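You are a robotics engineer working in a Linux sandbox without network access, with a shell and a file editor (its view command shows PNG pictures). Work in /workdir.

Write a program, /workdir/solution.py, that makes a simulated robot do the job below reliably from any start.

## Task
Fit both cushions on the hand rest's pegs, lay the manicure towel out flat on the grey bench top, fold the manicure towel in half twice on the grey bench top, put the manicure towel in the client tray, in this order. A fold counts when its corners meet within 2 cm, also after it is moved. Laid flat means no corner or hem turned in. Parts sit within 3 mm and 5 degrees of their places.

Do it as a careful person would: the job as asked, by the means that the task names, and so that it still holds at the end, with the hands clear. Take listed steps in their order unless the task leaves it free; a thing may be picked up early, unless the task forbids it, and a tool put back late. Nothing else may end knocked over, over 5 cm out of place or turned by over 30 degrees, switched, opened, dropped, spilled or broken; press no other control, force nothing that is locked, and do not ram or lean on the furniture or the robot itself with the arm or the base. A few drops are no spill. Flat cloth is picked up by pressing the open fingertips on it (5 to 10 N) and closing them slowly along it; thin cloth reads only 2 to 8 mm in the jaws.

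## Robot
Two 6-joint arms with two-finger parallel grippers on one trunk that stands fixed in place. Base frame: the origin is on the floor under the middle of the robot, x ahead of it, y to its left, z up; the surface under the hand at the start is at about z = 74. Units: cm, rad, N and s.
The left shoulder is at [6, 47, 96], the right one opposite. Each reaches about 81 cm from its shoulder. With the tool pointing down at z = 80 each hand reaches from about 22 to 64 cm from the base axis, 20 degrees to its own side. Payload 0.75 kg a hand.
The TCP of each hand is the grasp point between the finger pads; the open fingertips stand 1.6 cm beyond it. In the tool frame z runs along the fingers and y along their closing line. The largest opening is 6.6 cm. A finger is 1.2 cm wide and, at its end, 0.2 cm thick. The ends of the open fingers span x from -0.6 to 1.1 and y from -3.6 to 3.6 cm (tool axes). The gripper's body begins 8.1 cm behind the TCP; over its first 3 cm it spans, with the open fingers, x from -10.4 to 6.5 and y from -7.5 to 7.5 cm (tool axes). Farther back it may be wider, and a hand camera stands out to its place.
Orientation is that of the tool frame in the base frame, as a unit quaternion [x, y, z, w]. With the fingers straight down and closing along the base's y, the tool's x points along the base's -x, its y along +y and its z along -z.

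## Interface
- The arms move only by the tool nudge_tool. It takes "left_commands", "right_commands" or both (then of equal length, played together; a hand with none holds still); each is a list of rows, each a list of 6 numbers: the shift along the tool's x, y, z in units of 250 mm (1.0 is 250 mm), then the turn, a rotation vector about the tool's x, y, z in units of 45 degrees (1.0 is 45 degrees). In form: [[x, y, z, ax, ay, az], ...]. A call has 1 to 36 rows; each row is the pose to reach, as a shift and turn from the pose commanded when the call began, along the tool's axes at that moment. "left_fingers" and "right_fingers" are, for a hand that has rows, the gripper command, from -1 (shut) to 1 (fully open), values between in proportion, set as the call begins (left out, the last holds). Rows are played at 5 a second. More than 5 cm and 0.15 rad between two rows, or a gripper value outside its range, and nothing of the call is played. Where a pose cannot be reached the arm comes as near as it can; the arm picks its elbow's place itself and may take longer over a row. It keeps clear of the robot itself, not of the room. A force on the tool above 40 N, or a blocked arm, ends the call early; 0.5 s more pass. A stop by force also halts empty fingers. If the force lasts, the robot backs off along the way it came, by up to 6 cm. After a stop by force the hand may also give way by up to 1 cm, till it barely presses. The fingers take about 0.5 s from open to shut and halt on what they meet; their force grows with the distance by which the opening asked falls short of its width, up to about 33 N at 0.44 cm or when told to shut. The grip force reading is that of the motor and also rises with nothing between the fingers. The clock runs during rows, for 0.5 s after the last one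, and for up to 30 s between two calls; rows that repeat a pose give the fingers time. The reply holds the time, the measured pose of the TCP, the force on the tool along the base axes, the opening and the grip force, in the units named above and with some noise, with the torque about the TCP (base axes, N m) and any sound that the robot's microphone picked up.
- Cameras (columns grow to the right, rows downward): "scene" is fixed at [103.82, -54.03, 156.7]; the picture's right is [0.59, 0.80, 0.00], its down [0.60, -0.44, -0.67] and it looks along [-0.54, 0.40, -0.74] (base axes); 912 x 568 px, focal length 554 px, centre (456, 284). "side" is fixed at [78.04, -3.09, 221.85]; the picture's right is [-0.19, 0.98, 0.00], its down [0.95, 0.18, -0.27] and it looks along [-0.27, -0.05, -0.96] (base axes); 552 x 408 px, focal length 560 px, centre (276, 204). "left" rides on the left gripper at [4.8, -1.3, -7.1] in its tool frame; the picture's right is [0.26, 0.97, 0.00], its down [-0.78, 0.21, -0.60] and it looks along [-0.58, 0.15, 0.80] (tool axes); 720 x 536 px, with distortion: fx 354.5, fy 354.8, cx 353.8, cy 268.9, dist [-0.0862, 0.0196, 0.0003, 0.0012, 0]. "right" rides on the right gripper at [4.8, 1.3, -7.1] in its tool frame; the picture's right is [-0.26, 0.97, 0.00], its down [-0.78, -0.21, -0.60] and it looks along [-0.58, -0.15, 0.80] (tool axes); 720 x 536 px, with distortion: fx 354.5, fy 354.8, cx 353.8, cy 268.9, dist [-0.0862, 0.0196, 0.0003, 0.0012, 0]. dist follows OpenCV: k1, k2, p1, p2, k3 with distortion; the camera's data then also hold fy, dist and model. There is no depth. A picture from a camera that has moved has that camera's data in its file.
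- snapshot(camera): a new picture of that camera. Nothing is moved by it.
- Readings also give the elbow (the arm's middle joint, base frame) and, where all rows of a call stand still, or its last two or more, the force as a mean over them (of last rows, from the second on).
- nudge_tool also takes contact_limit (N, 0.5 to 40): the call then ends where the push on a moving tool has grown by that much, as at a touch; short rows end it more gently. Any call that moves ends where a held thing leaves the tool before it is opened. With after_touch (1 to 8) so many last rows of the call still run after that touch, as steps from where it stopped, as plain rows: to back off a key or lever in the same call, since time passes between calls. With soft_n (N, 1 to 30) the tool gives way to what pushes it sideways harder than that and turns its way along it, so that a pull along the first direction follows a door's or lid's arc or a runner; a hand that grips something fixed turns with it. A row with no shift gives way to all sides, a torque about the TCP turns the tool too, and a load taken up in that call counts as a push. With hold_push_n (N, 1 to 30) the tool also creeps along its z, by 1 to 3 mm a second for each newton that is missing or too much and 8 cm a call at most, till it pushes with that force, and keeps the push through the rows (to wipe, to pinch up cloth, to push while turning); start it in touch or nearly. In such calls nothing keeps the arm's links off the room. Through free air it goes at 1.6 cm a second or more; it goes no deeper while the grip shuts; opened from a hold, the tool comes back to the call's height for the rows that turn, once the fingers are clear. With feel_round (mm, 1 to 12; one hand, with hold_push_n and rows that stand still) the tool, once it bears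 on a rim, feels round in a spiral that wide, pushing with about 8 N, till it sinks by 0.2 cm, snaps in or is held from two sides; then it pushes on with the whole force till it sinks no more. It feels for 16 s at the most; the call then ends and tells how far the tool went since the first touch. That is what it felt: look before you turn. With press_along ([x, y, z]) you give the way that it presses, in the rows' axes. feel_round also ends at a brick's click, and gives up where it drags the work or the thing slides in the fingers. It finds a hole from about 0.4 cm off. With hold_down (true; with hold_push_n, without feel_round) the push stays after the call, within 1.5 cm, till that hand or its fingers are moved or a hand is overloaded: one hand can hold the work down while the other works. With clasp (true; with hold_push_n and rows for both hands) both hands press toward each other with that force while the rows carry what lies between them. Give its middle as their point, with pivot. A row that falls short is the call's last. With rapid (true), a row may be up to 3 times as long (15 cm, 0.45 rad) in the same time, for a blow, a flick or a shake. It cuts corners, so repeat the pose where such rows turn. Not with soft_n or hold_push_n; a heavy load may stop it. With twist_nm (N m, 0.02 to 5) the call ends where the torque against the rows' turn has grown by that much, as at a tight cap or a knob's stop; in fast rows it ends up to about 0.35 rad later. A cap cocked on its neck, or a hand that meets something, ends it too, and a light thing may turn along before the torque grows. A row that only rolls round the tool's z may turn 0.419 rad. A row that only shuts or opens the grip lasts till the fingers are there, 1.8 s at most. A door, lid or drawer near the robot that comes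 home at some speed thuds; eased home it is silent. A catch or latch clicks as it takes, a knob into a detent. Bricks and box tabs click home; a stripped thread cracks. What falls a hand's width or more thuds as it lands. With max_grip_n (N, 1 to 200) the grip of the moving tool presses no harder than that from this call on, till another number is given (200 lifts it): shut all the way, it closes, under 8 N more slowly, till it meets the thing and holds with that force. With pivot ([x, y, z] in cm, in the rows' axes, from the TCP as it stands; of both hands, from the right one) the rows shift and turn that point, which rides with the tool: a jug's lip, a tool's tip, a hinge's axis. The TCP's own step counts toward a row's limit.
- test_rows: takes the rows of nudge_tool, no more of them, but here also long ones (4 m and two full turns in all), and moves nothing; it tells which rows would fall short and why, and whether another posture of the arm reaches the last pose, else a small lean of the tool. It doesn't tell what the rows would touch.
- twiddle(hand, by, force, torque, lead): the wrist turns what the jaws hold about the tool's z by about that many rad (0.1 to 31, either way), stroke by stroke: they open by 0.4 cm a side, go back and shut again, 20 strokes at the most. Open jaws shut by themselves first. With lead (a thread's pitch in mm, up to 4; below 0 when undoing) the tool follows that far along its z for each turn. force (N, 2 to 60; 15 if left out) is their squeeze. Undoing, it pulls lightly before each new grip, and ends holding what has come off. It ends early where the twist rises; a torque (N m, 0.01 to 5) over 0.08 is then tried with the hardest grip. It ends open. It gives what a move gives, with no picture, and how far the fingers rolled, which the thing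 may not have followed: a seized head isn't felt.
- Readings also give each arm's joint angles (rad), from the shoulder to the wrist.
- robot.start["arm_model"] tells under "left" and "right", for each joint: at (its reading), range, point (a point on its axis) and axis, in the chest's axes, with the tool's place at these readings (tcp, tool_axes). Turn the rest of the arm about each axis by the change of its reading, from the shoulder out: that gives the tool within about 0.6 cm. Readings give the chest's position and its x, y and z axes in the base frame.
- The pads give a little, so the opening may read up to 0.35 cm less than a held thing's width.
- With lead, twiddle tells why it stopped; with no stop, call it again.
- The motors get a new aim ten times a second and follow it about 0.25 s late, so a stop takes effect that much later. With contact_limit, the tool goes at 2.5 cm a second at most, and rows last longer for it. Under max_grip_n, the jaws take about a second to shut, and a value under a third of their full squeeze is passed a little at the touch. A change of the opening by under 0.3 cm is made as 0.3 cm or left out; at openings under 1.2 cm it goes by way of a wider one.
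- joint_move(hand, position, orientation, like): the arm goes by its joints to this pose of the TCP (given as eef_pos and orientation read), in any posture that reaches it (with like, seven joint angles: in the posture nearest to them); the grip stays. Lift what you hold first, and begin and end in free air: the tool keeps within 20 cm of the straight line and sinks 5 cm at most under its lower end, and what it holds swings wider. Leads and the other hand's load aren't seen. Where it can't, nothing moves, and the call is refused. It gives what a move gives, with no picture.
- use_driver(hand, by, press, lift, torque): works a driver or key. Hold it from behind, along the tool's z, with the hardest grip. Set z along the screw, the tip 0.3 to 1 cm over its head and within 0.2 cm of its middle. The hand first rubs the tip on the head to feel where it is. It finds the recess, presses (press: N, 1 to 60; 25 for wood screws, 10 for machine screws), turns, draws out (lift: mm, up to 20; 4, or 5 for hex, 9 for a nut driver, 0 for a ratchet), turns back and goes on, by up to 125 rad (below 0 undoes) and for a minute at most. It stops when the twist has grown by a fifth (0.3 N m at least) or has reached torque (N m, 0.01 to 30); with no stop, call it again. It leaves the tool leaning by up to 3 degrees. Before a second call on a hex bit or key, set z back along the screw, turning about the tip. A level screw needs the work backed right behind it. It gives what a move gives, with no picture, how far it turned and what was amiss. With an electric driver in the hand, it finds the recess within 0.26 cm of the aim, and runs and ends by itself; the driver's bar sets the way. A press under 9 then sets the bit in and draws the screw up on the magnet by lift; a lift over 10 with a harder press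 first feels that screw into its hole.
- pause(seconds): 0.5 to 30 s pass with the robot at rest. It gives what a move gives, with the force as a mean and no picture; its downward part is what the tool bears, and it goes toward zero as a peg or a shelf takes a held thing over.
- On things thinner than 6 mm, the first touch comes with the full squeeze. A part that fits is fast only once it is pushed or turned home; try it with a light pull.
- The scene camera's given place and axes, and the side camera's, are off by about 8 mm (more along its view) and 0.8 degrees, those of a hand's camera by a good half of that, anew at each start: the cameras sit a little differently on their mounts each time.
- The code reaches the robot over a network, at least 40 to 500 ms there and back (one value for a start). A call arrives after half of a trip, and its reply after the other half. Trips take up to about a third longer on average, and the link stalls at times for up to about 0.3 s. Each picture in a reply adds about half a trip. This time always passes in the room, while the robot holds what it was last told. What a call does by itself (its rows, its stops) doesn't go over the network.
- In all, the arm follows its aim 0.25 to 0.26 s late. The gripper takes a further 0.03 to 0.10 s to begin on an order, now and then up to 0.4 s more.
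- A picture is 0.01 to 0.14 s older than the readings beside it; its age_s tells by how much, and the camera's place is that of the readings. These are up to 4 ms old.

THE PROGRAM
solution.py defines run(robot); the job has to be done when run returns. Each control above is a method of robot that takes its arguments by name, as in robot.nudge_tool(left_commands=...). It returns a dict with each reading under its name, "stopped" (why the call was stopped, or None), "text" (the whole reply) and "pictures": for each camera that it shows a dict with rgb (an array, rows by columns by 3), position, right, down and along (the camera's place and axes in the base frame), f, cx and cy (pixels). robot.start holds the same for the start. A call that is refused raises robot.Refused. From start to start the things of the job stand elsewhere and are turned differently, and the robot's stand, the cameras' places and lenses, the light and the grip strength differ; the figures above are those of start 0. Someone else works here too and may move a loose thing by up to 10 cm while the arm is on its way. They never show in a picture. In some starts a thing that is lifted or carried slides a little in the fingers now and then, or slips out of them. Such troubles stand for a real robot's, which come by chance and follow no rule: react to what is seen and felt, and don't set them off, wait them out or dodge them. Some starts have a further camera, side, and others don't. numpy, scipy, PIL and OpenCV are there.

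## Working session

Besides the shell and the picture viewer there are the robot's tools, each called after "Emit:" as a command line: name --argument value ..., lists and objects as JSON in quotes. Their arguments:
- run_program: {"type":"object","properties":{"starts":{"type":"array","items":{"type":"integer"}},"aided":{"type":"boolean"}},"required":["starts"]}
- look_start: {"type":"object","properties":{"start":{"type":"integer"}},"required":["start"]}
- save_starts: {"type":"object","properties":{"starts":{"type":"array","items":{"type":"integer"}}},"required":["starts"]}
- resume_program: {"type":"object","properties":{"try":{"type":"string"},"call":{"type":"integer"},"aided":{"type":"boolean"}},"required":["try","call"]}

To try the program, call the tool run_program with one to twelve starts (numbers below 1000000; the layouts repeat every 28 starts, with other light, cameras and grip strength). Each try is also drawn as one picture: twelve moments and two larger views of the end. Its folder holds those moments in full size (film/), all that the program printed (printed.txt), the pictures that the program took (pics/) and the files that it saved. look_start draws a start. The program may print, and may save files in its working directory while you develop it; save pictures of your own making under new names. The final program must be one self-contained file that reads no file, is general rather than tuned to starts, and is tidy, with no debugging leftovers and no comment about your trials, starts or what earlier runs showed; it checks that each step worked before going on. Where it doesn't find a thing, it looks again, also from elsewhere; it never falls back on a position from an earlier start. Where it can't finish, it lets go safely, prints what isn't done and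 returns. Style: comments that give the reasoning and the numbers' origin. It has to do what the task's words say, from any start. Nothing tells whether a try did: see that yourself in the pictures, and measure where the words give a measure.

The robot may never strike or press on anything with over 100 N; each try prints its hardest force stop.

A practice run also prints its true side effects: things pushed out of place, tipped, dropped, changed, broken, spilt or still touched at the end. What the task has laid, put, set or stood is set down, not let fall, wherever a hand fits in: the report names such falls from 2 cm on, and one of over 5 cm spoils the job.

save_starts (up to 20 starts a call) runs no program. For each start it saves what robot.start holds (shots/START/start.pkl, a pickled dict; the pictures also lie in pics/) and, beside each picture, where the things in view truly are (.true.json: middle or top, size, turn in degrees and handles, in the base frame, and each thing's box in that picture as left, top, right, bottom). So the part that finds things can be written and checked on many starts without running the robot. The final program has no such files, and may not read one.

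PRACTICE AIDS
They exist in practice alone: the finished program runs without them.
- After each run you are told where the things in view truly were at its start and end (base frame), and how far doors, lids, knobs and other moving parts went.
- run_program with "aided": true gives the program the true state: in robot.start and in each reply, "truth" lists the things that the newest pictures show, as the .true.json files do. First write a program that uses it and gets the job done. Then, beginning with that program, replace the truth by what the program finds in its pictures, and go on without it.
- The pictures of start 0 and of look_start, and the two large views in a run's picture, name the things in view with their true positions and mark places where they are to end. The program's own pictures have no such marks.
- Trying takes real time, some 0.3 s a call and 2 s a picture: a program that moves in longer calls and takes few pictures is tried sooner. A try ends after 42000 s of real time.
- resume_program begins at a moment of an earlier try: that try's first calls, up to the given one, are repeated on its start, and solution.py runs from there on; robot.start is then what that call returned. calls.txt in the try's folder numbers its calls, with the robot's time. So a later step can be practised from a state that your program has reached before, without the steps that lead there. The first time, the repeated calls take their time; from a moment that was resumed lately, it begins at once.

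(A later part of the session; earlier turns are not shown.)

```bash
cd /workdir; cat src/85_spread.py
```

```text
# ---------------------------------------------------------------- spreading the towel
#
# Trailed from any point, the towel ends in a corner; trailed from that one, in the opposite
# corner.  Held by these two it hangs in two flaps, whose tips are the other corners.  One
# hand changes over to such a tip, and the towel hangs open from a long edge.

DIAGONAL = np.hypot(TOWEL_LONG, TOWEL_SHORT)
CORNER_PINCHES = ((3.0, 4.0), (3.5, 5.0), (4.0, 5.5))   # how far inside a tip, and the opening
SHEET_HALF = np.array([TOWEL_SHORT, TOWEL_LONG]) / 2


def pinch_heap(rig, hand):
    """Pinch the towel, however it lies, on the side that is nearest to a hand's shoulder."""
    def nearest(view):
        spots = towel_spots(view, 4.0)
        return min(spots, key=lambda spot: norm(spot - rig.arms[hand].shoulder[:2]), default=None)
    for _ in range(4):
        spot = next((s for s in map(nearest, views_from_anywhere(rig)) if s is not None), None)
        if spot is None:
            raise Failed("the towel is not to be seen")
        # With the fingers leaning by 30 degrees an arm reaches 68 cm.
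        if hand == "left" and norm(spot - rig.arms[hand].shoulder[:2]) > 66:
            return False
        heading = bearing(rig, hand, spot)
        rig.park([other(hand)])
        spot = nearest(look_down(rig, {hand: (spot + 2 * direction(heading), heading)}, 32)[hand])
        log("heap", hand, spot)  # DEBUG
        if spot is not None and pinch(rig, hand, spot, heading, 5.5, stiffness=0.3):
            return True
        rig.park([hand])
    raise Failed("the fingers do not get hold of the towel")


def take_heap(rig, room):
    """The towel in the left hand; if that cannot reach it, the right one draws it over first."""
    for _ in range(3):
        if pinch_heap(rig, "left"):
            return
        pinch_heap(rig, "right")
        rig.rise(["right"], 12, speed=1.5)
        rig.travel({"right": reach_pose(rig, "right", at_height((room.lane, 2), 12))}, speed=2.5)
        rig.move("right", reach_pose(rig, "right", at_height((room.lane, 4), 1.5)), speed=1.5)
        release(rig, ["right"])
        rig.park(["right"])
        tw(rig, "fetched")  # DEBUG
    raise Failed("the towel stays out of the left hand's reach")


def pinch_tip(rig, hand, tip, outward):
    """Look closely at the tip near a place and pinch it."""
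    for depth, opening in CORNER_PINCHES:
        view = look_down(rig, {hand: (tip - 2 * direction(outward), bearing(rig, hand, tip))}, 25)[hand]
        tip, outward = find_tip(towel_edge(view), tip, outward, 9)
        log(" tip", hand, tip, "%.0f" % np.degrees(outward))  # DEBUG
        if pinch(rig, hand, tip - depth * direction(outward), outward, opening):
            return
    raise Failed("the fingers do not get hold of the towel's tip")


def trail(rig, room):
    """Let the towel hang from the left hand and draw it out along the lane; its far tip."""
    rig.rise(["left"], 14, speed=2)
    rig.rise(["right"], 14)
    start, end = at_height((room.lane, -12), DIAGONAL), at_height((room.lane, 40), 1.2)
    rig.travel({"left": reach_pose(rig, "left", start),
                "right": view_pose(rig, "right", (room.lane, 3), np.pi / 2, 62, lean=0.55)},
               grips={"right": MAX_OPENING})
    rig.hold(["left"], 5)
    tw(rig, "hang")  # DEBUG
    check_hold(rig, ["left"])
    rig.move("left", *[reach_pose(rig, "left", point) for point in np.linspace(start, end, 8)[1:]],
             speed=2.5)
    check_hold(rig, ["left"])
    edge = towel_edge(rig.look("right"))
    tw(rig, "trailed")  # DEBUG
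    if len(edge) < 20:
        raise Failed("the trailed towel is not to be seen")
    return edge[norm(edge - end[:2]).argmax()]


def take_diagonal(rig, room):
    """Get two opposite corners into the hands, with the tray set aside on the way."""
    take_heap(rig, room)
    for count in range(7):
        tip = trail(rig, room)
        if count == 0:
            move_tray(rig, room, lambda: room.tray_aside, 2.0)
            tw(rig, "tray aside")  # DEBUG
        toward = tip - rig.tips("left")[:2]
        log("trail", count, tip, "%.1f" % norm(toward))  # DEBUG
        # From 3 cm inside a corner the opposite one is 45 cm away, the next farthest 38.
        if count > 0 and norm(toward) > 40.5:
            pinch_tip(rig, "right", tip, angle_of(toward))
            return
        release(rig, ["left"])
        pinch_tip(rig, "left", tip, angle_of(toward))
    raise Failed("the towel does not trail from a corner")


def shake_out(rig, end, width, length, slack=0.0):
    """Lift the towel by the two held corners, shake it and lay it down toward the robot."""
    def station(distance, height, width=width):
        return {hand: reach_pose(rig, hand, at_height(end + [distance, side(hand) * width / 2], height),
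                                 -side(hand) * np.pi / 4, 0.1) for hand in HANDS}
    rig.rise(HANDS, 15, speed=2)
    rig.travel(station(12, 36, width - slack), speed=2)
    tw(rig, "  up")  # DEBUG
    rig.play({hand: [rig.pose(hand).shifted([swing, 0, 0]) for swing in [3, 3, -3, -3] * 2 + [0] * 3]
              for hand in HANDS}, rapid=True)
    lay(rig, station, length, ramp=7, speed=3.2)


def find_flaps(rig, view):
    """The tips of the flaps that a view shows, by the hand that each is nearer to.

    A flap of the towel folded on its diagonal reaches 22.7 cm out, 8.5 cm from the middle.
    """
    middle = (rig.tips("left") + rig.tips("right"))[:2] / 2
    points, tips = towel_edge(view) - middle, {}
    for hand in HANDS:
        half = points[(side(hand) * points[:, 1] > 2) & (norm(points) < 32)]
        tip = half[half[:, 0].argmax()] if len(half) else np.zeros(2)
        log("  flap", view.camera, hand, tip)  # DEBUG
        if 17 < tip[0] < 27 and 4 < abs(tip[1]) < 14:
            tips[hand] = middle + tip
    return tips


def upper_flap(rig, view, tips):
    """The hand on the side of the flap that lies on top: its long hem shows on the other one."""
    scores = {}
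    for hand in HANDS:
        corner = rig.tips(other(hand))[:2] - [0, 2.5 * side(hand)]
        facing = unit(corner - tips[hand])[::-1] * [-1, 1] * side(hand)
        # A hem that faces away from the camera does not show even if it is on top.
        scores[hand] = (hem_contrast(view, tips[hand], corner)
                        - 0.015 * np.clip(3 * unit(view.pose.p[:2] - tips[hand]) @ facing, 0, 1))
        log("  hem", hand, "%.3f %.3f" % (hem_contrast(view, tips[hand], corner), unit(view.pose.p[:2] - tips[hand]) @ facing))  # DEBUG
    return max(scores, key=scores.get)


def take_long_edge(rig, room):
    """From two opposite corners in the hands to the two ends of a long edge."""
    width = min(span(rig) + 0.3, DIAGONAL - 6)
    end = np.array([max(room.edge + 1.5, 25), room.sheet[1]])
    tips = {}
    for slack in (0, 8, 14):
        shake_out(rig, end, width, 21.5, slack)
        views = [rig.look(camera) for camera in rig.fixed_cameras]
        tips = {hand: tip for view in views for hand, tip in find_flaps(rig, view).items()}
        if len(tips) == 2:
            break
    checkpoint(rig, "M", room=vars(room))  # DEBUG
    # Flaps that no fixed camera shows are left to the hand's own look.
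    expected = {hand: end + [21.5, 8.5 * side(hand)] for hand in HANDS}
    if len(tips) == 1:
        hand = next(iter(tips))
    else:
        hand = upper_flap(rig, views[rig.fixed_cameras.index("scene")], {**expected, **tips})
    log("upper", hand)  # DEBUG
    tip = tips.get(hand, expected[hand])
    if hand == "left":  # its flap is hard to reach: draw it up to 5 cm short of the rest
        closer = np.array([max(room.edge, 25) - end[0], 8])
        carry(rig, [{h: rig.pose(h).shifted(np.r_[closer, 0.3]) for h in HANDS}], 1.5)
        tip = tip + closer
    release(rig, [hand])
    pinch_tip(rig, hand, tip, side(hand) * 0.17)
    tw(rig, "adjacent")  # DEBUG


def corner_of(patch, x, y, inset=0.0):
    """A patch's corner by the signs of its x and y, or a point that far inside it."""
    return placed(patch.place, (patch.half - inset / np.sqrt(2)) * [x, y])


def survey_sheet(rig, place):
    """The towel as it lies, each hand's part of its outline, and whether it is flat."""
    sheet, edges = survey_patch(rig, place, SHEET_HALF, 30, 0.2)
    # A corner or hem that is turned in by 2 cm takes 1 cm or more from the outline.
    return sheet, edges, sheet.flaw < 1.0 and np.abs(sheet.half - SHEET_HALF).max() < 0.6


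def lay_sheet(rig, room):
    """Lay the towel out from a long edge, and pat down the creases that the pinches leave."""
    end = room.sheet + [3.3, 0]
    shake_out(rig, end, min(span(rig) + 0.3, TOWEL_LONG - 4), TOWEL_SHORT - 2.1)
    unpinch(rig, HANDS, 4.5)
    sheet = survey_sheet(rig, np.r_[end + [SHEET_HALF[0] - 3, 0], 0])[0]
    tw(rig, "unpinched")  # DEBUG
    if np.abs(sheet.half - SHEET_HALF).max() > 2.5 or sheet.flaw > 7:
        raise Failed("the towel has not opened out")
    pat(rig, {hand: [corner_of(sheet, -1, side(hand), inset) for inset in (2.8, 1.5)] for hand in HANDS})
    return survey_sheet(rig, sheet.place)


def spread(rig, room):
    """Lay the towel out flat; its patch and each hand's part of its outline."""
    take_diagonal(rig, room)
    checkpoint(rig, "diag", room=vars(room))  # DEBUG
    take_long_edge(rig, room)
    for count in range(3):
        sheet, edges, flat = lay_sheet(rig, room)
        tw(rig, "sheet %s" % flat)  # DEBUG
        if flat:
            return sheet, edges
        if count < 2:
            for hand in HANDS:
                pinch_tip(rig, hand, corner_of(sheet, -1, side(hand)), side(hand) * 0.75 * np.pi)
    raise Failed("a corner or hem stays turned in")
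```

```bash
cd /workdir; cat src/87_fold.py src/88_tray.py src/90_run.py
```

```text
# ---------------------------------------------------------------- folding
#
# Both hands pinch the line of a fold at its ends and lift it, so that the halves hang side by
# side with their hems level; then the doubled cloth is laid down like a single sheet.

STRIP_HALF = np.array([6.8, TOWEL_LONG / 2])    # a fold's bend takes up about 4 mm
PACKET_HALF = np.array([6.8, 9.8])
# Laying a fold down moves its upper half against the lower one; the pinches lie off the
# middle by half of that.
FIRST_BIAS, SECOND_BIAS = 0.3, -0.4
RAIL = grid([-3, 3], [-7.5, 7.5], [-8.1])  # the widest part of a gripper, which carries its fingers
TWO_LAYERS = (0.28, 0.65)   # the jaws on a pinch of both layers; one reads less, a jam more


def fold_stations(rig, pinches, yaw, width):
    """A function for both hands' poses round a middle, the pinched line lying across `yaw`.

    Each tool may tip about that line, which does not change its pinch: by `tilt`, or as
    near to that as the arm reaches with the gripper's body clear of the bench.
    """
    def station(xy, height, yaw=yaw, tilt=0, to_line=about_z(-yaw)):
        poses = {}
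        for hand, pose in pinches.items():
            arm = rig.arms[hand]
            point = at_height(xy + side(hand) * width / 2 * direction(yaw + np.pi / 2), height)
            options = [tip_pose(point, about_z(yaw) @ about_y(-angle) @ to_line @ pose.R)
                       for angle in np.radians(sorted(range(-66, 67, 3), key=lambda a: abs(a - tilt)))]
            options = [p for p in options if p.apply(RAIL)[:, 2].min() > BENCH_Z + 1]
            poses[hand] = next((p for p in options if arm.ease(p) > 0.3), max(options, key=arm.ease))
        return poses
    return station


def lift_fold(rig, pinches, yaw, height, pull):
    """Lift the pinched line and pull it taut; the function for its stations."""
    middle = (rig.tips("left") + rig.tips("right"))[:2] / 2
    width = norm(pinches["left"].apply(TIP) - pinches["right"].apply(TIP))
    loose = fold_stations(rig, pinches, yaw, width)
    carry(rig, [loose(middle, 4), loose(middle, height - 1)], 1.5)
    carry(rig, [fold_stations(rig, pinches, yaw, width + pull)(middle, height)], 0.5)
    rig.hold(HANDS, 3)
    tw(rig, "  hanging")  # DEBUG
    check_hold(rig, HANDS)
    return fold_stations(rig, pinches, yaw, span(rig))


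def pinch_sheet(rig, sheet, edges):
    """Pinch both short edges at their middles, each as its own hand's camera has seen it."""
    pinches = {}
    for hand in HANDS:
        own = fit_patch(edges[hand], sheet.place, sheet.half, spread=0.03, scales=(0.7, 0.25))
        xy = placed(own.place, np.array([FIRST_BIAS, side(hand) * (own.half[1] - 2)]))
        pinches[hand] = level_pose(rig, hand, xy, sheet.place[2] - side(hand) * np.pi / 2, 5.2,
                                   period=2 * np.pi, stiffness=5)
    rig.travel({hand: pose.shifted(6 * UP) for hand, pose in pinches.items()},
               grips={hand: 5.2 for hand in HANDS}, max_grip_n=33)
    for hand in HANDS:
        press(rig, hand, pinches[hand])
    shut(rig, HANDS)
    return pinches


def first_fold(rig, room, sheet, edges):
    """Fold the flat towel along its length; the strip, its fold toward the robot."""
    for _ in range(3):
        pinches = pinch_sheet(rig, sheet, edges)
        if holds(rig, HANDS):
            break
        unpinch(rig, HANDS, 5.2)
        sheet, edges, flat = survey_sheet(rig, sheet.place)
        if not flat:
            raise Failed("a missed pinch has rumpled the towel")
    else:
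        raise Failed("the fingers do not get hold of the flat towel")
    station = lift_fold(rig, pinches, sheet.place[2], 18, pull=1.2)
    end = np.array([room.strip[0] + 1.2, room.sheet[1]])
    lay(rig, lambda distance, height: station(end + [distance, 0], height, 0), 12.2, ramp=10)
    if room.strip[1] > end[1] + 0.5:
        end[1] = room.strip[1]
        carry(rig, [station(end, 0.8, 0)], 1.2)
    release(rig, HANDS)
    return survey_strip(rig, np.r_[end + [STRIP_HALF[0] - 1, 0], 0])


def survey_strip(rig, place):
    strip = survey_patch(rig, place, STRIP_HALF, 25, 0.3)[0]
    tw(rig, "strip")  # DEBUG
    # Hems that miss each other by 2 cm make the strip 1 cm wider.
    if abs(strip.half[0] - STRIP_HALF[0]) > 0.5 or abs(strip.half[1] - STRIP_HALF[1]) > 0.7 or strip.flaw > 1.5:
        raise Failed("the first fold's corners do not meet")
    return strip


def pinch_strip(rig, strip, opening):
    """Pinch the strip across its middle: the left hand at the fold, the right one at the hems.

    The hands stand back to back, 10 degrees apart so that their cameras clear each other.
    """
    yaw = strip.place[2]
    spots = {hand: at_height(placed(strip.place, np.array([-side(hand) * (strip.half[0] - 1.35),
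                                                           SECOND_BIAS])), 0) for hand in HANDS}
    options = [{"left": tip_pose(spots["left"], tool_axes(yaw + np.pi, -lean - np.radians(10))),
                "right": tip_pose(spots["right"], tool_axes(yaw, lean))}
               for lean in np.radians(np.arange(0, 16, 2.5))]
    pinches = max(options, key=lambda poses: min(0.4, *(rig.arms[h].ease(poses[h]) for h in HANDS)))
    rig.travel({"right": pinches["right"].shifted(4 * UP), "left": pinches["left"].shifted([0, 16, 10])},
               grips={hand: opening for hand in HANDS}, max_grip_n=33)
    press(rig, "right", pinches["right"])
    rig.move("left", pinches["left"].shifted([-1, 0, 4]))
    press(rig, "left", pinches["left"])
    # Closed half way, the fingers push up both layers in a hump.  Closing on along the bench
    # would squeeze the lower one out again, so the right hand first rises by a few mm.
    rig.hold(HANDS, 4, {hand: 2.0 for hand in HANDS}, max_grip_n=12)
    raised = rig.pose("right").shifted(0.45 * UP)
    relieve(rig, "right")
    for _ in range(7):
        if rig.pose("right").p[2] > raised.p[2] - 0.12:
            break
        rig.move("right", raised, speed=0.5)
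    shut(rig, HANDS)
    return pinches


def second_fold(rig, strip):
    """Fold the strip across its length; the packet, its last fold to the right."""
    for opening in (5.3, 6.0, 4.8, 6.6):
        pinches = pinch_strip(rig, strip, opening)
        tw(rig, "  pinched")  # DEBUG
        if holds(rig, HANDS) and TWO_LAYERS[0] < rig.arms["right"].opening < TWO_LAYERS[1]:
            break
        unpinch(rig, HANDS, opening)
        part_hands(rig)
        strip = survey_strip(rig, strip.place)
    else:
        raise Failed("the fingers do not get hold of both layers")
    station = lift_fold(rig, pinches, strip.place[2] + np.pi / 2, 24, pull=0.5)
    end = strip.place[:2] - [0, 10]
    lay(rig, lambda distance, height: station(end + [0, distance], height, np.pi / 2, tilt=38),
        18.25, ramp=12, over=0.3, end=1.0)
    release(rig, HANDS)
    part_hands(rig)
    rig.park(["left"])
    return survey_packet(rig, np.r_[end + [0, PACKET_HALF[1] - 1], 0], 0.5)


def survey_packet(rig, place, height):
    """The twice folded towel, if its layers lie on each other."""
    outward = bearing(rig, "right", place)
    heading = outward + wrap(place[2] - outward, np.pi)
    view = look_down(rig, {"right": (place[:2], heading)}, 40)["right"]
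    packet = fit_patch(towel_edge(view, height), place, PACKET_HALF)
    tw(rig, "packet")  # DEBUG
    if np.abs(packet.half - PACKET_HALF).max() > 0.7 or packet.flaw > 2.0:
        raise Failed("the folded towel's corners do not meet")
    return packet


# ---------------------------------------------------------------- into the tray

APEX_DEPTH = 2.4    # the pinch lies this far inside the corner where both folds meet


def pinch_apex(rig, packet):
    """Pinch the one corner that holds all four layers together; the packet as last seen."""
    for opening in (5.8, 6.4, 5.2):
        yaw = packet.place[2] + np.pi / 4
        view = look_down(rig, {"right": (corner_of(packet, -1, -1, 5), yaw)}, 24)["right"]
        packet = fit_patch(towel_edge(view, 0.5), packet.place, packet.half, spread=0.03)
        if pinch(rig, "right", corner_of(packet, -1, -1, APEX_DEPTH), packet.place[2] + np.pi / 4,
                 opening, period=2 * np.pi, stiffness=5) and rig.arms["right"].opening > 0.4:
            return packet
        unpinch(rig, ["right"], opening)
    raise Failed("the fingers do not get hold of the folded towel")


def draw_in(rig, packet, tray):
    """Draw the packet over the rim by its apex, low, so that its layers never hang apart.

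    It swings in behind the hand like a trailer, about a point 15 cm back on its diagonal,
    and the hand turns along with it.  Returns where it should then lie.
    """
    start, axes = rig.tips("right")[:2], rig.pose("right").R
    diagonal = packet.place[2] + angle_of(packet.half)
    to_middle = norm(packet.half) - APEX_DEPTH
    trailing = angle_of(start - tray[:2])
    for _ in range(4):  # the end depends on how the packet arrives, and that on the end
        end = tray[:2] - to_middle * direction(trailing)
        length, axle, poses = norm(end - start), start + 15 * direction(diagonal), []
        for gone in np.linspace(0, length, int(length / 2)):
            xy = start + gone * unit(end - start)
            trailing = angle_of(axle - xy)
            axle = xy + 15 * direction(trailing)
            height = min(1.5 + 0.35 * gone, 5, 1.2 + 0.75 * (length - gone))
            poses.append(tip_pose(at_height(xy, height), about_z(trailing - diagonal) @ axes))
    log("  draw", end, "yaw", np.degrees(wrap(trailing - angle_of(packet.half) + np.pi / 2 - tray[2], np.pi)), min(rig.arms["right"].ease(p) for p in poses))  # DEBUG
    rig.move("right", *poses, speed=2)
    check_hold(rig, ["right"])
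    return np.r_[tray[:2], trailing - angle_of(packet.half)]


def put_in_tray(rig, room, packet):
    """Bring the packet into the tray and see that it lies inside, still folded."""
    move_tray(rig, room, lambda: room.tray_aside, 3.0)
    packet = pinch_apex(rig, packet)
    tw(rig, "apex")  # DEBUG
    place = draw_in(rig, packet, room.tray)
    release(rig, ["right"])
    tw(rig, "drawn")  # DEBUG
    packet = survey_packet(rig, place, TRAY_FLOOR + 0.5)
    room.tray, expected = None, room.tray   # the towel may have drawn it along
    locate_tray(rig, room, expected)
    corners = np.array([corner_of(packet, x, y) for x, y in grid([-1, 1], [-1, 1])])
    log("  inside", box_distance(unplaced(room.tray, corners), TRAY_HALF))  # DEBUG
    if box_distance(unplaced(room.tray, corners), TRAY_HALF).max() > 0.3:
        raise Failed("the towel lies on the tray's rim")
    return packet


# ---------------------------------------------------------------- the job

def do_towel(rig, room):
    """Spread, fold and stow the towel; after any mishap it is taken up anew as a heap."""
    for _ in range(6):
        try:
            sheet, edges = spread(rig, room)
            checkpoint(rig, "flat", room=vars(room), sheet=tuple(sheet), edges=edges)  # DEBUG
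            strip = first_fold(rig, room, sheet, edges)
            checkpoint(rig, "strip", room=vars(room), strip=tuple(strip))  # DEBUG
            packet = second_fold(rig, strip)
            checkpoint(rig, "packet", room=vars(room), packet=tuple(packet))  # DEBUG
            return put_in_tray(rig, room, packet)
        except Failed as trouble:
            print("Starting over with the towel:", trouble)
            start_over(rig, room, trouble)  # DEBUG
            let_go(rig, room)
    raise Failed("the towel is not folded and in the tray")


def put_tray_back(rig, room, packet):
    """Slide the tray to where it stood, gripping it clear of the towel in it."""
    if room.tray_home is None:
        return
    cloth = np.zeros((0, 2))
    if packet is not None:
        outline = placed(packet.place, rectangle(packet.half, 12)[0].reshape(-1, 2))
        corners = [corner_of(packet, x, y) for x, y in grid([-1, 1], [-1, 1])]
        cloth = unplaced(room.tray, np.r_[outline, corners])
    move_tray(rig, room, lambda: room.tray_home, 1.5, cloth)


def run(robot):
    rig, room, packet = Rig(robot), None, None
    step = "the cushions are not fitted and the towel is not folded"
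    try:
        calibrate(rig)
        fit_cushions(rig)
        rig.park()
        step = "the towel is not folded and in the tray"
        room = Room(rig)
        checkpoint(rig, "cush", room=vars(room))  # DEBUG
        packet = do_towel(rig, room)
    except Failed as trouble:
        print(f"Not done: {step} ({trouble}).")
    try:
        if room is not None:
            put_tray_back(rig, room, packet)
        rig.park()
        tw(rig, "end")  # DEBUG
    except Failed as trouble:
        print(f"Not done: the tray is not back in its place ({trouble}).")
```

```bash
cd /workdir; cat src/10_head.py src/30_arm.py src/50_rig.py
```

```text
"""Fit two cushions on a hand rest, spread a towel, fold it twice and put it in the tray.

Units are cm, rad and N unless a name says degrees; all places are in the base frame.
"""
from collections import namedtuple
from itertools import chain

import cv2
import numpy as np
from scipy.ndimage import distance_transform_edt, gaussian_filter1d, map_coordinates
from scipy.spatial.transform import Rotation

HANDS = ("left", "right")
BENCH_Z = 74.0          # given height of the work surface
MAX_OPENING = 6.6       # given
TIP = np.array([0.35, 0.0, 1.6])    # the middle between the fingertips, in the tool frame

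# Sizes of the things, measured in close pictures of them.
REST_HALF = (9.0, 3.2)  # half length and half width over the legs
PLATE_TOP = 5.0         # the plate's height over the bench
PEG_HEIGHT = 1.2
SEAT_OFFSET = 4.5       # from the rest's middle to the middle of each pair of pegs
CUSHION = (8.6, 5.2, 3.6)
TOWEL_LONG, TOWEL_SHORT = 39.8, 27.6
TRAY_HALF = (14.0, 11.0)
TRAY_RIM, TRAY_FLOOR = 2.2, 0.4


class Failed(Exception):
    """A step did not work; the text says what was seen."""


# ---------------------------------------------------------------- the arms

# How far each joint (waist to wrist roll) stays behind its command, a little under the dead
# band that the joint readings show, so that making up for it does not overshoot.
FRICTION = np.array([0.0025, 0.016, 0.004, 0.002, 0.003, 0.002])
ROW_SHIFT, ROW_TURN = 3.2, 0.10     # the limits of 5 cm and 0.15 rad, less room for FRICTION
MAX_ROWS = 36


class Arm:
    """Closed-form kinematics of one arm, and the state of its command."""

    def __init__(self, name, start):
        self.name = name
        model = start["arm_model"][name]
        points = np.array(model["point"])
        self.shoulder = points[1] + start["chest position"]
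        upper = points[3] - points[1]
        self.upper, self.fore = norm(upper), norm(points[5] - points[3])
        self.hand = norm(model["tcp"] - points[5])
        self.bend = np.arctan2(norm(upper[:2]), upper[2]) - model["at"][1]
        self.limits = np.delete(np.array(model["range"]), 2, axis=0)
        self.update(start)
        self.mount = self.read.inverse() @ camera_pose(start["pictures"][name])
        self.aim = self.joints(self.read)   # the joint readings last asked for
        self.lag = np.zeros(6)              # what the command adds to them against friction
        self.pressing = False               # True while something keeps the tool from its aim

    def update(self, reply):
        self.read = Pose(np.array(reply[self.name + "_eef_pos"]),
                         Rotation.from_quat(reply[self.name + "_orientation"]).as_matrix())
        self.opening = reply[self.name + "_opening"]
        self.force = np.array(reply[self.name + "_wrist_force"])

    def links(self, q):
        """Elbow, wrist and tool pose at joint angles q."""
        plane = about_z(q[0])
        elbow = self.shoulder + self.upper * plane @ about_y(q[1] + self.bend)[:, 2]
        forearm = plane @ about_y(q[1] + q[2])
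        wrist = elbow + self.fore * forearm[:, 2]
        axes = forearm @ about_z(q[3]) @ about_y(q[4]) @ about_z(q[5])
        return elbow, wrist, Pose(wrist + self.hand * axes[:, 2], axes)

    def pose_at(self, q):
        return self.links(q)[2]

    def joints(self, pose):
        """Joint angles for a pose, elbow up; the arm is stretched toward one out of reach."""
        to_wrist = pose.p - self.hand * pose.R[:, 2] - self.shoulder
        span = min(norm(to_wrist), self.upper + self.fore - 1e-6)
        slope = np.arctan2(norm(to_wrist[:2]), to_wrist[2])
        spread = (self.upper ** 2 - self.fore ** 2) / span
        upper = slope - np.arccos(np.clip((span + spread) / (2 * self.upper), -1, 1))
        fore = slope + np.arccos(np.clip((span - spread) / (2 * self.fore), -1, 1))
        waist, shoulder = angle_of(to_wrist), upper - self.bend
        wrist = (about_z(waist) @ about_y(fore)).T @ pose.R
        return np.array([waist, shoulder, fore - shoulder, angle_of(wrist[:2, 2]),
                         np.arccos(np.clip(wrist[2, 2], -1, 1)),
                         np.arctan2(wrist[2, 1], -wrist[2, 0])])

    def joint_errors(self, q, errors):
        """True minus read joint angles: six offsets, and sag of shoulder and elbow."""
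        reach = np.sin(q[1] + self.bend) * self.upper + np.sin(q[1] + q[2]) * self.fore
        return errors[:6] + np.array([0, errors[6], errors[7], 0, 0, 0]) * (reach - 50) / 50

    def true_pose(self, read, errors):
        q = self.joints(read)
        return self.pose_at(q + self.joint_errors(q, errors))

    def ease(self, pose):
        """How comfortably the arm holds a pose: below 0 it cannot, from 1 on with room to spare."""
        q = self.joints(pose)
        stretch = self.upper + self.fore - norm(pose.p - self.hand * pose.R[:, 2] - self.shoulder)
        room = np.minimum(q - self.limits[:, 0], self.limits[:, 1] - q).min()
        # Near a straight wrist (q[4] = 0) the forearm would have to spin, so that is kept off.
        return min((stretch - 1.0) / 3.0, (room - 0.15) / 0.2, (q[4] - 0.2) / 0.3,
                   (1.9 - abs(q[3])) / 0.6)


# ---------------------------------------------------------------- moving and looking

# Spreads of what the readings get wrong.  The tool lies 2 to 6 degrees off, mostly through
# the wrist's joints; the cameras' figures are the given ones.
JOINT_PRIOR = (np.radians([0, 0, 0, 0, 0, 0, 0.7, 0]),
               np.radians([1.2, 0.8, 1.0, 2.5, 2.0, 1.7, 0.6, 0.6]))
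HAND_CAMERA_PRIOR = (0, np.array([0.25, 0.25, 0.45, 0.005, 0.005, 0.005]))
FIXED_CAMERA_PRIOR = (0, np.array([0.5, 0.5, 0.9, 0.009, 0.009, 0.009]))
PLACE_PRIOR = np.array([5.0, 5.0, 0.5])
SCALES = (25, 9, 4, 2, 1)   # pixels of misfit still trusted, from coarse to fine


class Rig:
    """The robot in true poses: readings and cameras corrected by what the pictures show."""

    def __init__(self, robot):
        self.robot = robot
        self.arms = {hand: Arm(hand, robot.start) for hand in HANDS}
        self.fixed_cameras = [c for c in robot.start["pictures"] if c not in HANDS]
        self.priors, self.sightings, self.greys = {}, [], {}
        for hand in HANDS:
            self.priors[hand + " joints"] = JOINT_PRIOR
            self.priors[hand] = HAND_CAMERA_PRIOR
        self.priors.update({camera: FIXED_CAMERA_PRIOR for camera in self.fixed_cameras})
        self.values = {name: mean + 0 * spread for name, (mean, spread) in self.priors.items()}
        self.first_views = [self.view(*item) for item in robot.start["pictures"].items()]

    # -- cameras

    def camera_at(self, view):
        """The names of the values that a view's true pose depends on, and that function."""
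        name, given = view.camera, view.given
        if name not in HANDS:
            return [name], lambda values: given @ small_pose(values[name])
        arm = self.arms[name]
        q = arm.joints(given @ arm.mount.inverse())

        def pose(values):
            tool = arm.pose_at(q + arm.joint_errors(q, values[name + " joints"]))
            return tool @ arm.mount @ small_pose(values[name])
        return [name, name + " joints"], pose

    def place_view(self, view):
        view.pose = self.camera_at(view)[1](self.values)
        return view

    def view(self, camera, picture):
        view = View(camera, picture, self.greys.get(camera))
        self.greys[camera] = view.grey
        self.place_view(view)
        if camera in HANDS:
            view.mark_fingers(self.pose(camera), self.arms[camera].opening)
        return view

    def look(self, camera):
        return self.view(camera, self.robot.snapshot(camera=camera)["pictures"][camera])

    def add_thing(self, name, place):
        self.values[name] = np.array(place, float)
        self.priors[name] = (self.values[name].copy(), PLACE_PRIOR)

    def sighting(self, view, name, shape, points):
        """The fit's term for edge points of a thing that stands on the bench."""
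        names, camera = self.camera_at(view)
        whole, outermost = [np.concatenate(shape)], points[hull_distance(points, points) > -0.005]

        def misfit(values, scale):
            in_camera = camera(values).inverse() @ flat_pose(values[name])
            if scale > 8:   # far from the fit, a part's inner edge would mislead it
                return outline_misfit(whole, in_camera, outermost, scale)
            return outline_misfit(shape, in_camera, points, scale)
        return names + [name], misfit

    def refit(self, scales=SCALES):
        robust_fit(self.sightings, self.values, self.priors, scales)

    # -- poses

    def pose(self, hand):
        arm = self.arms[hand]
        return arm.true_pose(arm.read, self.values[hand + " joints"])

    def tips(self, hand):
        return self.pose(hand).apply(TIP)

    def aim(self, hand):
        """Where a hand's next move begins: where it is, or where it presses toward."""
        arm = self.arms[hand]
        read = arm.pose_at(arm.aim) if arm.pressing else arm.read
        return arm.true_pose(read, self.values[hand + " joints"])

    def gaze(self, hand, target, heading, lean, distance):
        """The tool pose whose camera sees a point in the gap between the open fingers."""
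        axes, mount = tool_axes(heading, lean), self.arms[hand].mount
        return Pose(target - axes @ (mount.p + distance * mount.R[:, 2]), axes)

    # -- moves

    def play(self, paths, grips=None, pressing=False, **options):
        """Follow equally long lists of true poses; why it was stopped, if it was."""
        length = len(next(iter(paths.values())))
        for first in range(0, length, MAX_ROWS):
            call = {hand + "_commands": self.rows(hand, path[first:first + MAX_ROWS])
                    for hand, path in paths.items()}
            reply = self.send(call, grips if first == 0 else None, options)
            if reply["stopped"]:
                return reply["stopped"]
            for hand in paths:
                self.arms[hand].pressing = pressing
        return None

    def rows(self, hand, path):
        """Rows for true poses, each joint led by its friction in the way that it turns."""
        arm, errors = self.arms[hand], self.values[hand + " joints"]
        if not arm.pressing:
            arm.aim = arm.joints(arm.read)
        to_rows = arm.pose_at(arm.aim + arm.lag).inverse()
        rows = []
        for pose in path:
            q = arm.joints(pose)
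            q = q - arm.joint_errors(q, errors)
            arm.lag = np.clip(arm.lag + 8 * (q - arm.aim), -FRICTION, FRICTION)
            arm.aim = q
            step = to_rows @ arm.pose_at(q + arm.lag)
            rows.append(np.r_[step.p / 25, rotvec(step.R) / (np.pi / 4)].tolist())
        return rows

    def send(self, call, grips, options):
        for hand, opening in (grips or {}).items():
            call[hand + "_fingers"] = float(np.clip(2 * opening / MAX_OPENING - 1, -1, 1))
        try:
            reply = self.robot.nudge_tool(**call, **options)
        except self.robot.Refused as refusal:
            raise Failed(f"a move was refused: {refusal}") from refusal
        for arm in self.arms.values():
            arm.update(reply)
            if reply["stopped"] and arm.name + "_commands" in call:
                # A stop sets the command to where the tool is.
                arm.pressing, arm.lag = False, np.zeros(6)
        return reply

    def hold(self, hands, rows, grips=None, **options):
        """Keep the command as it is for some rows, to let fingers or cloth come to rest."""
        return self.send({hand + "_commands": [[0.0] * 6] * rows for hand in hands}, grips, options)

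    def grip(self, hand, opening, **options):
        self.hold([hand], 2, {hand: opening}, **options)

    def paths(self, routes, speed):
        """Rows along each hand's list of poses, in step, starting and ending gently."""
        routes = {hand: [self.aim(hand)] + list(route) for hand, route in routes.items()}
        legs = np.max([[max(norm(b.p - a.p) / min(speed, ROW_SHIFT),
                            norm(rotvec(a.R.T @ b.R)) / ROW_TURN, 1e-3)
                        for a, b in zip(route, route[1:])] for route in routes.values()], axis=0)
        ends = np.r_[0, np.cumsum(legs)]
        count = int(np.ceil(ends[-1])) + 2 * (ends[-1] > 2)
        pace = np.minimum(np.minimum(np.arange(1, count + 1), np.arange(count, 0, -1)) / 3, 1)
        marks = np.interp(ends[-1] * np.cumsum(pace) / pace.sum(), ends, np.arange(len(ends)))
        index = np.minimum(marks.astype(int), len(legs) - 1)
        return {hand: [route[i].towards(route[i + 1], mark - i) for i, mark in zip(index, marks)]
                for hand, route in routes.items()}

    def follow(self, routes, speed=ROW_SHIFT, **options):
        """Straight lines through lists of poses, at `speed` cm a row.

        A call also stops where cloth leaves the fingers.  The move then goes on from there;
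        whether something is still held is for the caller to read off the jaws.
        """
        for _ in range(4):
            paths = self.paths(routes, speed)
            stopped = self.play(paths, **options)
            if not stopped:
                return
            if "left the tool" not in stopped:
                break
            done = np.argmin(sum(norm([pose.p for pose in path] - self.pose(hand).p)
                                 for hand, path in paths.items()))
            routes = {hand: path[done + 1:] or path[-1:] for hand, path in paths.items()}
        raise Failed(f"a move was stopped: {stopped}")

    def move(self, hand, *poses, **options):
        self.follow({hand: poses}, **options)

    def travel(self, goals, **options):
        """Through free air, turning the way that the joints' ranges allow."""
        routes = {}
        for hand, goal in goals.items():
            arm, start = self.arms[hand], self.aim(hand)
            q0, q1 = arm.joints(start), arm.joints(goal)
            routes[hand] = []
            for share in np.linspace(0, 1, 7)[1:]:
                by_joints = arm.pose_at(q0 + share * (q1 - q0))
                straight = Pose(start.p + share * (goal.p - start.p), by_joints.R)
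                routes[hand].append(straight if arm.ease(straight) > 0 else by_joints)
        self.follow(routes, **options)

    def settle(self, hand, pose, within=0.1):
        """Go to a pose in free air and take out what friction leaves of the way.

        The height may be three times as far off: the shoulder has the most friction.
        """
        for _ in range(6):
            if norm((self.pose(hand).p - pose.p) / [1, 1, 3]) < within:
                return
            self.move(hand, pose, speed=1.5)

    def rise(self, hands, height, **options):
        """Straight up until the fingertips are at least this high over the bench."""
        lifts = {hand: BENCH_Z + height - self.aim(hand).apply(TIP)[2] for hand in hands}
        routes = {hand: [self.aim(hand).shifted(lift * UP)]
                  for hand, lift in lifts.items() if lift > 0.3}
        if routes:
            self.follow(routes, **options)

    def park(self, hands=HANDS):
        """Out of the way on the hand's own side, open, above everything on the bench."""
        self.rise(hands, 14)
        self.travel({hand: tip_pose([30, 36 * side(hand), BENCH_Z + 24], tool_axes(0))
                     for hand in hands}, grips={hand: MAX_OPENING for hand in hands})


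def side(hand):
    return 1 if hand == "left" else -1


def other(hand):
    return "right" if hand == "left" else "left"


def bearing(rig, hand, point):
    """The heading from a hand's shoulder to a point."""
    return angle_of(np.asarray(point)[:2] - rig.arms[hand].shoulder[:2])


def hand_points(opening):
    """Points on the fingers and on the underside of the gripper's body (given), tool frame."""
    points = [grid(np.linspace(-10.4, 6.5, 8), np.linspace(-7.5, 7.5, 7), [-8.1])]
    for z in np.linspace(1.6, -6.5, 7):
        back = 1.6 - z      # the taper of the fingertips, carried on
        outer = opening / 2 + 0.18 + 0.43 * back
        points.append(grid([-0.14 - 0.34 * back, 0.86 + 0.2 * back], [-outer, outer], [z]))
    return np.concatenate(points)


def clearance(pose, opening, obstacles):
    """The least distance from a hand to boxes, each given by its place, half sizes and height."""
    points = pose.apply(hand_points(opening))
    return min([10.0] + [box_distance(flat_pose(place).inverse().apply(points), [*half, height]).min()
                         for place, half, height in obstacles])
```

```bash
cd /workdir; R=$(ls -d runs/071*4); echo $R; cut -c1-220 $R/log.txt | sed -n '/checkpoint cush/,/^Traceback/p' | grep -v "^  press\|^  shut"; ls $R/pics | grep png | tr '\n' ' '
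```

```text
runs/071_start4
== checkpoint cush call 90
heap right [ 36. -17.]
fetched n113 t180 w468 jaws 6.60 6.54 | (42.0 13.6 0.2) (34.6 1.4 2.3) (43.5 -6.7 0.1) (45.8 9.3 0.1) open 0.22 top 6.1 D 5.74 12.23 14.42 16.16 20.36 13.88
heap left [41.  9.]
hang n130 t214 w713 jaws 0.45 6.54 | (39.1 -11.0 39.7) (33.2 -17.7 46.2) (39.9 -22.0 33.0) (43.9 -12.6 43.4) open 0.12 top 53.9
trailed n133 t222 w785 jaws 0.45 6.54 | (33.7 39.0 0.1) (39.5 29.8 4.1) (46.8 22.1 0.1) (43.2 37.3 0.1) open 0.22 top 5.8
tray [ 49.03 -59.98   0.29] 91 [0.09 0.12]
  route 2.2136868346186986 (array([-14. ,  -8.8]), np.float64(3.0754873039441613)) [-2.03  3.66 -0.81]
  spotted [ 49.   -60.     0.21]
  wall 0.27
  slid [0.23 0.1  0.07] [-0.57 -0.23  1.53] 0.27
tray [ 48.01 -55.61   2.67] 97 [0.1 0.1]
tray aside n147 t250 w1048 jaws 0.45 6.60 | (33.7 39.0 0.1) (39.7 29.9 4.2) (46.8 22.1 0.1) (43.2 37.3 0.1) open 0.22 top 5.7 tray {'centre': [47.9, -55.5, 75.1], 'yaw': -118.0}
trail 0 [42.78 20.27] 19.1
 tip left [42.59 20.35] -99
hang n166 t289 w1380 jaws 0.24 6.60 | (35.3 -9.7 7.8) (35.5 -19.7 25.1) (41.7 -16.5 51.3) (37.4 -19.0 18.5) open 0.09 top 51.8
trailed n169 t297 w1479 jaws 0.24 6.60 | (30.9 1.4 0.1) (41.3 17.6 1.4) (43.9 33.7 0.6) (40.7 15.3 0.1) open 0.4 top 3.4 D 17.01 16.33 19.29 18.68 34.82 2.71
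trail 1 [30.74  1.47] 38.4
 tip left [30.77  1.81] -86
hang n188 t335 w1740 jaws 0.21 6.60 | (38.4 -13.0 51.9) (36.2 -19.6 14.1) (35.6 -7.2 4.5) (38.8 -17.8 25.3) open 0.11 top 51.9
trailed n191 t343 w1802 jaws 0.21 6.60 | (42.5 36.9 1.6) (46.1 7.4 1.7) (33.3 -2.0 0.1) (43.0 17.3 1.5) open 0.47 top 3.9
trail 2 [33.32 -1.95] 41.5
 tip right [32.91 -1.62] -95
== checkpoint diag call 203
  up n206 t375 w1984 jaws 0.21 0.27 | (42.2 0.8 37.6) (41.9 -25.0 14.7) (38.9 -36.5 37.9) (42.3 -11.8 18.1) open 0.19 top 37.9
  lay start n211 t385 w2034 jaws 0.21 0.27 | (56.2 1.0 24.4) (55.9 -24.9 0.9) (52.9 -36.2 24.3) (56.8 -11.1 3.8) open 0.19 top 24.4
  laid n214 t390 w2064 jaws 0.21 0.27 | (31.1 0.8 1.9) (49.2 -22.7 0.1) (27.1 -36.0 2.5) (45.0 -9.3 0.2) open 0.56 top 2.5
  flap scene left [15.17  6.61]
  flap scene right [19.37 -6.59]
  flap side left [15.04  6.03]
  flap side right [19.28 -7.19]
  up n219 t398 w2116 jaws 0.21 0.27 | (42.4 -2.4 38.4) (42.6 -25.3 13.2) (39.2 -32.4 37.6) (44.1 -10.0 14.8) open 0.17 top 38.4
  lay start n224 t407 w2173 jaws 0.21 0.27 | (56.3 1.0 24.8) (56.1 -24.8 0.9) (53.1 -36.2 24.2) (57.1 -10.2 3.3) open 0.18 top 24.8
  laid n227 t413 w2202 jaws 0.21 0.27 | (31.2 1.0 1.9) (48.9 -22.7 0.1) (27.1 -36.1 2.5) (45.3 -8.3 0.2) open 0.55 top 2.5
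  flap scene left [15.55  7.57]
  flap scene right [19.1  -6.62]
  flap side left [15.38  6.94]
  flap side right [19.03 -7.03]
  up n232 t420 w2246 jaws 0.21 0.27 | (42.3 -5.1 39.0) (42.9 -25.7 12.9) (39.3 -29.2 37.6) (45.3 -8.8 13.4) open 0.15 top 39.0
  lay start n237 t430 w2301 jaws 0.21 0.27 | (56.4 1.2 24.8) (55.9 -24.6 0.7) (52.9 -36.3 23.9) (56.9 -9.2 2.6) open 0.17 top 24.8
  laid n240 t436 w2335 jaws 0.21 0.27 | (31.0 1.0 1.8) (48.8 -22.6 0.1) (27.1 -36.0 2.3) (45.8 -7.1 0.2) open 0.54 top 2.3
  flap scene left [16.02  8.54]
  flap scene right [19.06 -6.59]
  flap side left [15.85  8.14]
  flap side right [19.01 -7.15]
== checkpoint M call 242
upper right
 tip right [ 48.6  -22.08] -8
adjacent n258 t466 w2505 jaws 0.21 0.27 | (30.9 1.0 1.7) (48.4 -22.1 1.4) (29.6 -38.8 0.6) (45.3 -7.9 0.2) open 0.57 top 2.1
  up n261 t473 w2545 jaws 0.21 0.24 | (45.6 -2.5 38.7) (47.2 -30.2 37.1) (45.2 -36.5 13.2) (45.9 -21.1 27.9) open 0.15 top 38.7
  lay start n266 t483 w2592 jaws 0.21 0.24 | (62.9 -2.1 29.3) (65.6 -29.6 27.2) (63.4 -37.8 3.4) (65.4 -21.2 17.6) open 0.16 top 29.3
  laid n269 t488 w2626 jaws 0.21 0.21 | (35.1 -3.0 2.0) (36.3 -30.0 0.5) (54.8 -36.2 0.1) (37.6 -21.3 0.6) open 0.48 top 2.3
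  patch [ 43.34 -16.04] -3.4 [23.99 39.86] 870 [-11.86 -10.85  -0.6    2.88   3.04] flaw 11.75
unpinched n278 t502 w2688 jaws 6.60 6.57 | (33.5 1.8 1.7) (35.9 -30.3 2.0) (54.6 -36.1 0.1) (36.9 -21.6 0.6) open 0.48 top 2.8
OVER the towel has not opened out
over n279 t502 w2689 jaws 6.60 6.57 | (33.5 1.8 1.7) (35.9 -30.3 2.0) (54.6 -36.1 0.1) (36.9 -21.6 0.6) open 0.48 top 2.8
Traceback (most recent call last):
000_left.png 000_right.png 000_scene.png 000_side.png 003_left.png 006_left.png 008_left.png 011_left.png 013_left.png 015_left.png 018_left.png 023_right.png 026_right.png 028_right.png 031_right.png 033_right.png 036_scene.png 037_side.png 038_scene.png 040_left.png 043_left.png 045_left.png 052_left.png 058_left.png 059_scene.png 065_left.png 071_left.png 074_left.png 075_scene.png 077_left.png 080_left.png 082_left.png 088_left.png 093_left.png 094_scene.png 099_left.png 105_left.png 107_left.png 110_scene.png 111_scene.png 112_scene.png 115_right.png 137_scene.png 138_scene.png 141_left.png 157_scene.png 159_right.png 160_scene.png 161_scene.png 163_right.png 166_scene.png 174_right.png 175_scene.png 180_left.png 196_scene.png 198_right.png 199_scene.png 204_left.png 220_scene.png 222_right.png 223_scene.png 225_right.png 239_scene.png 244_scene.png 247_scene.png 248_scene.png 249_side.png 252_scene.png 257_scene.png 260_scene.png 261_scene.png 262_side.png 265_scene.png 270_scene.png 273_scene.png 274_scene.png 275_side.png 280_right.png 292_scene.png 295_scene.png 300_scene.png 303_scene.png 310_left.png 311_right.png 312_scene.png 313_scene.png 
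```

```bash
cd /workdir; ./crop.sh 071_start4 6 44 80; ls runs/071_start4
```

```text
calls.txt
cp_M.pkl
cp_cush.pkl
cp_diag.pkl
film
film.png
log.txt
looks.pkl
pics
printed.txt
solution.py
times.txt
```

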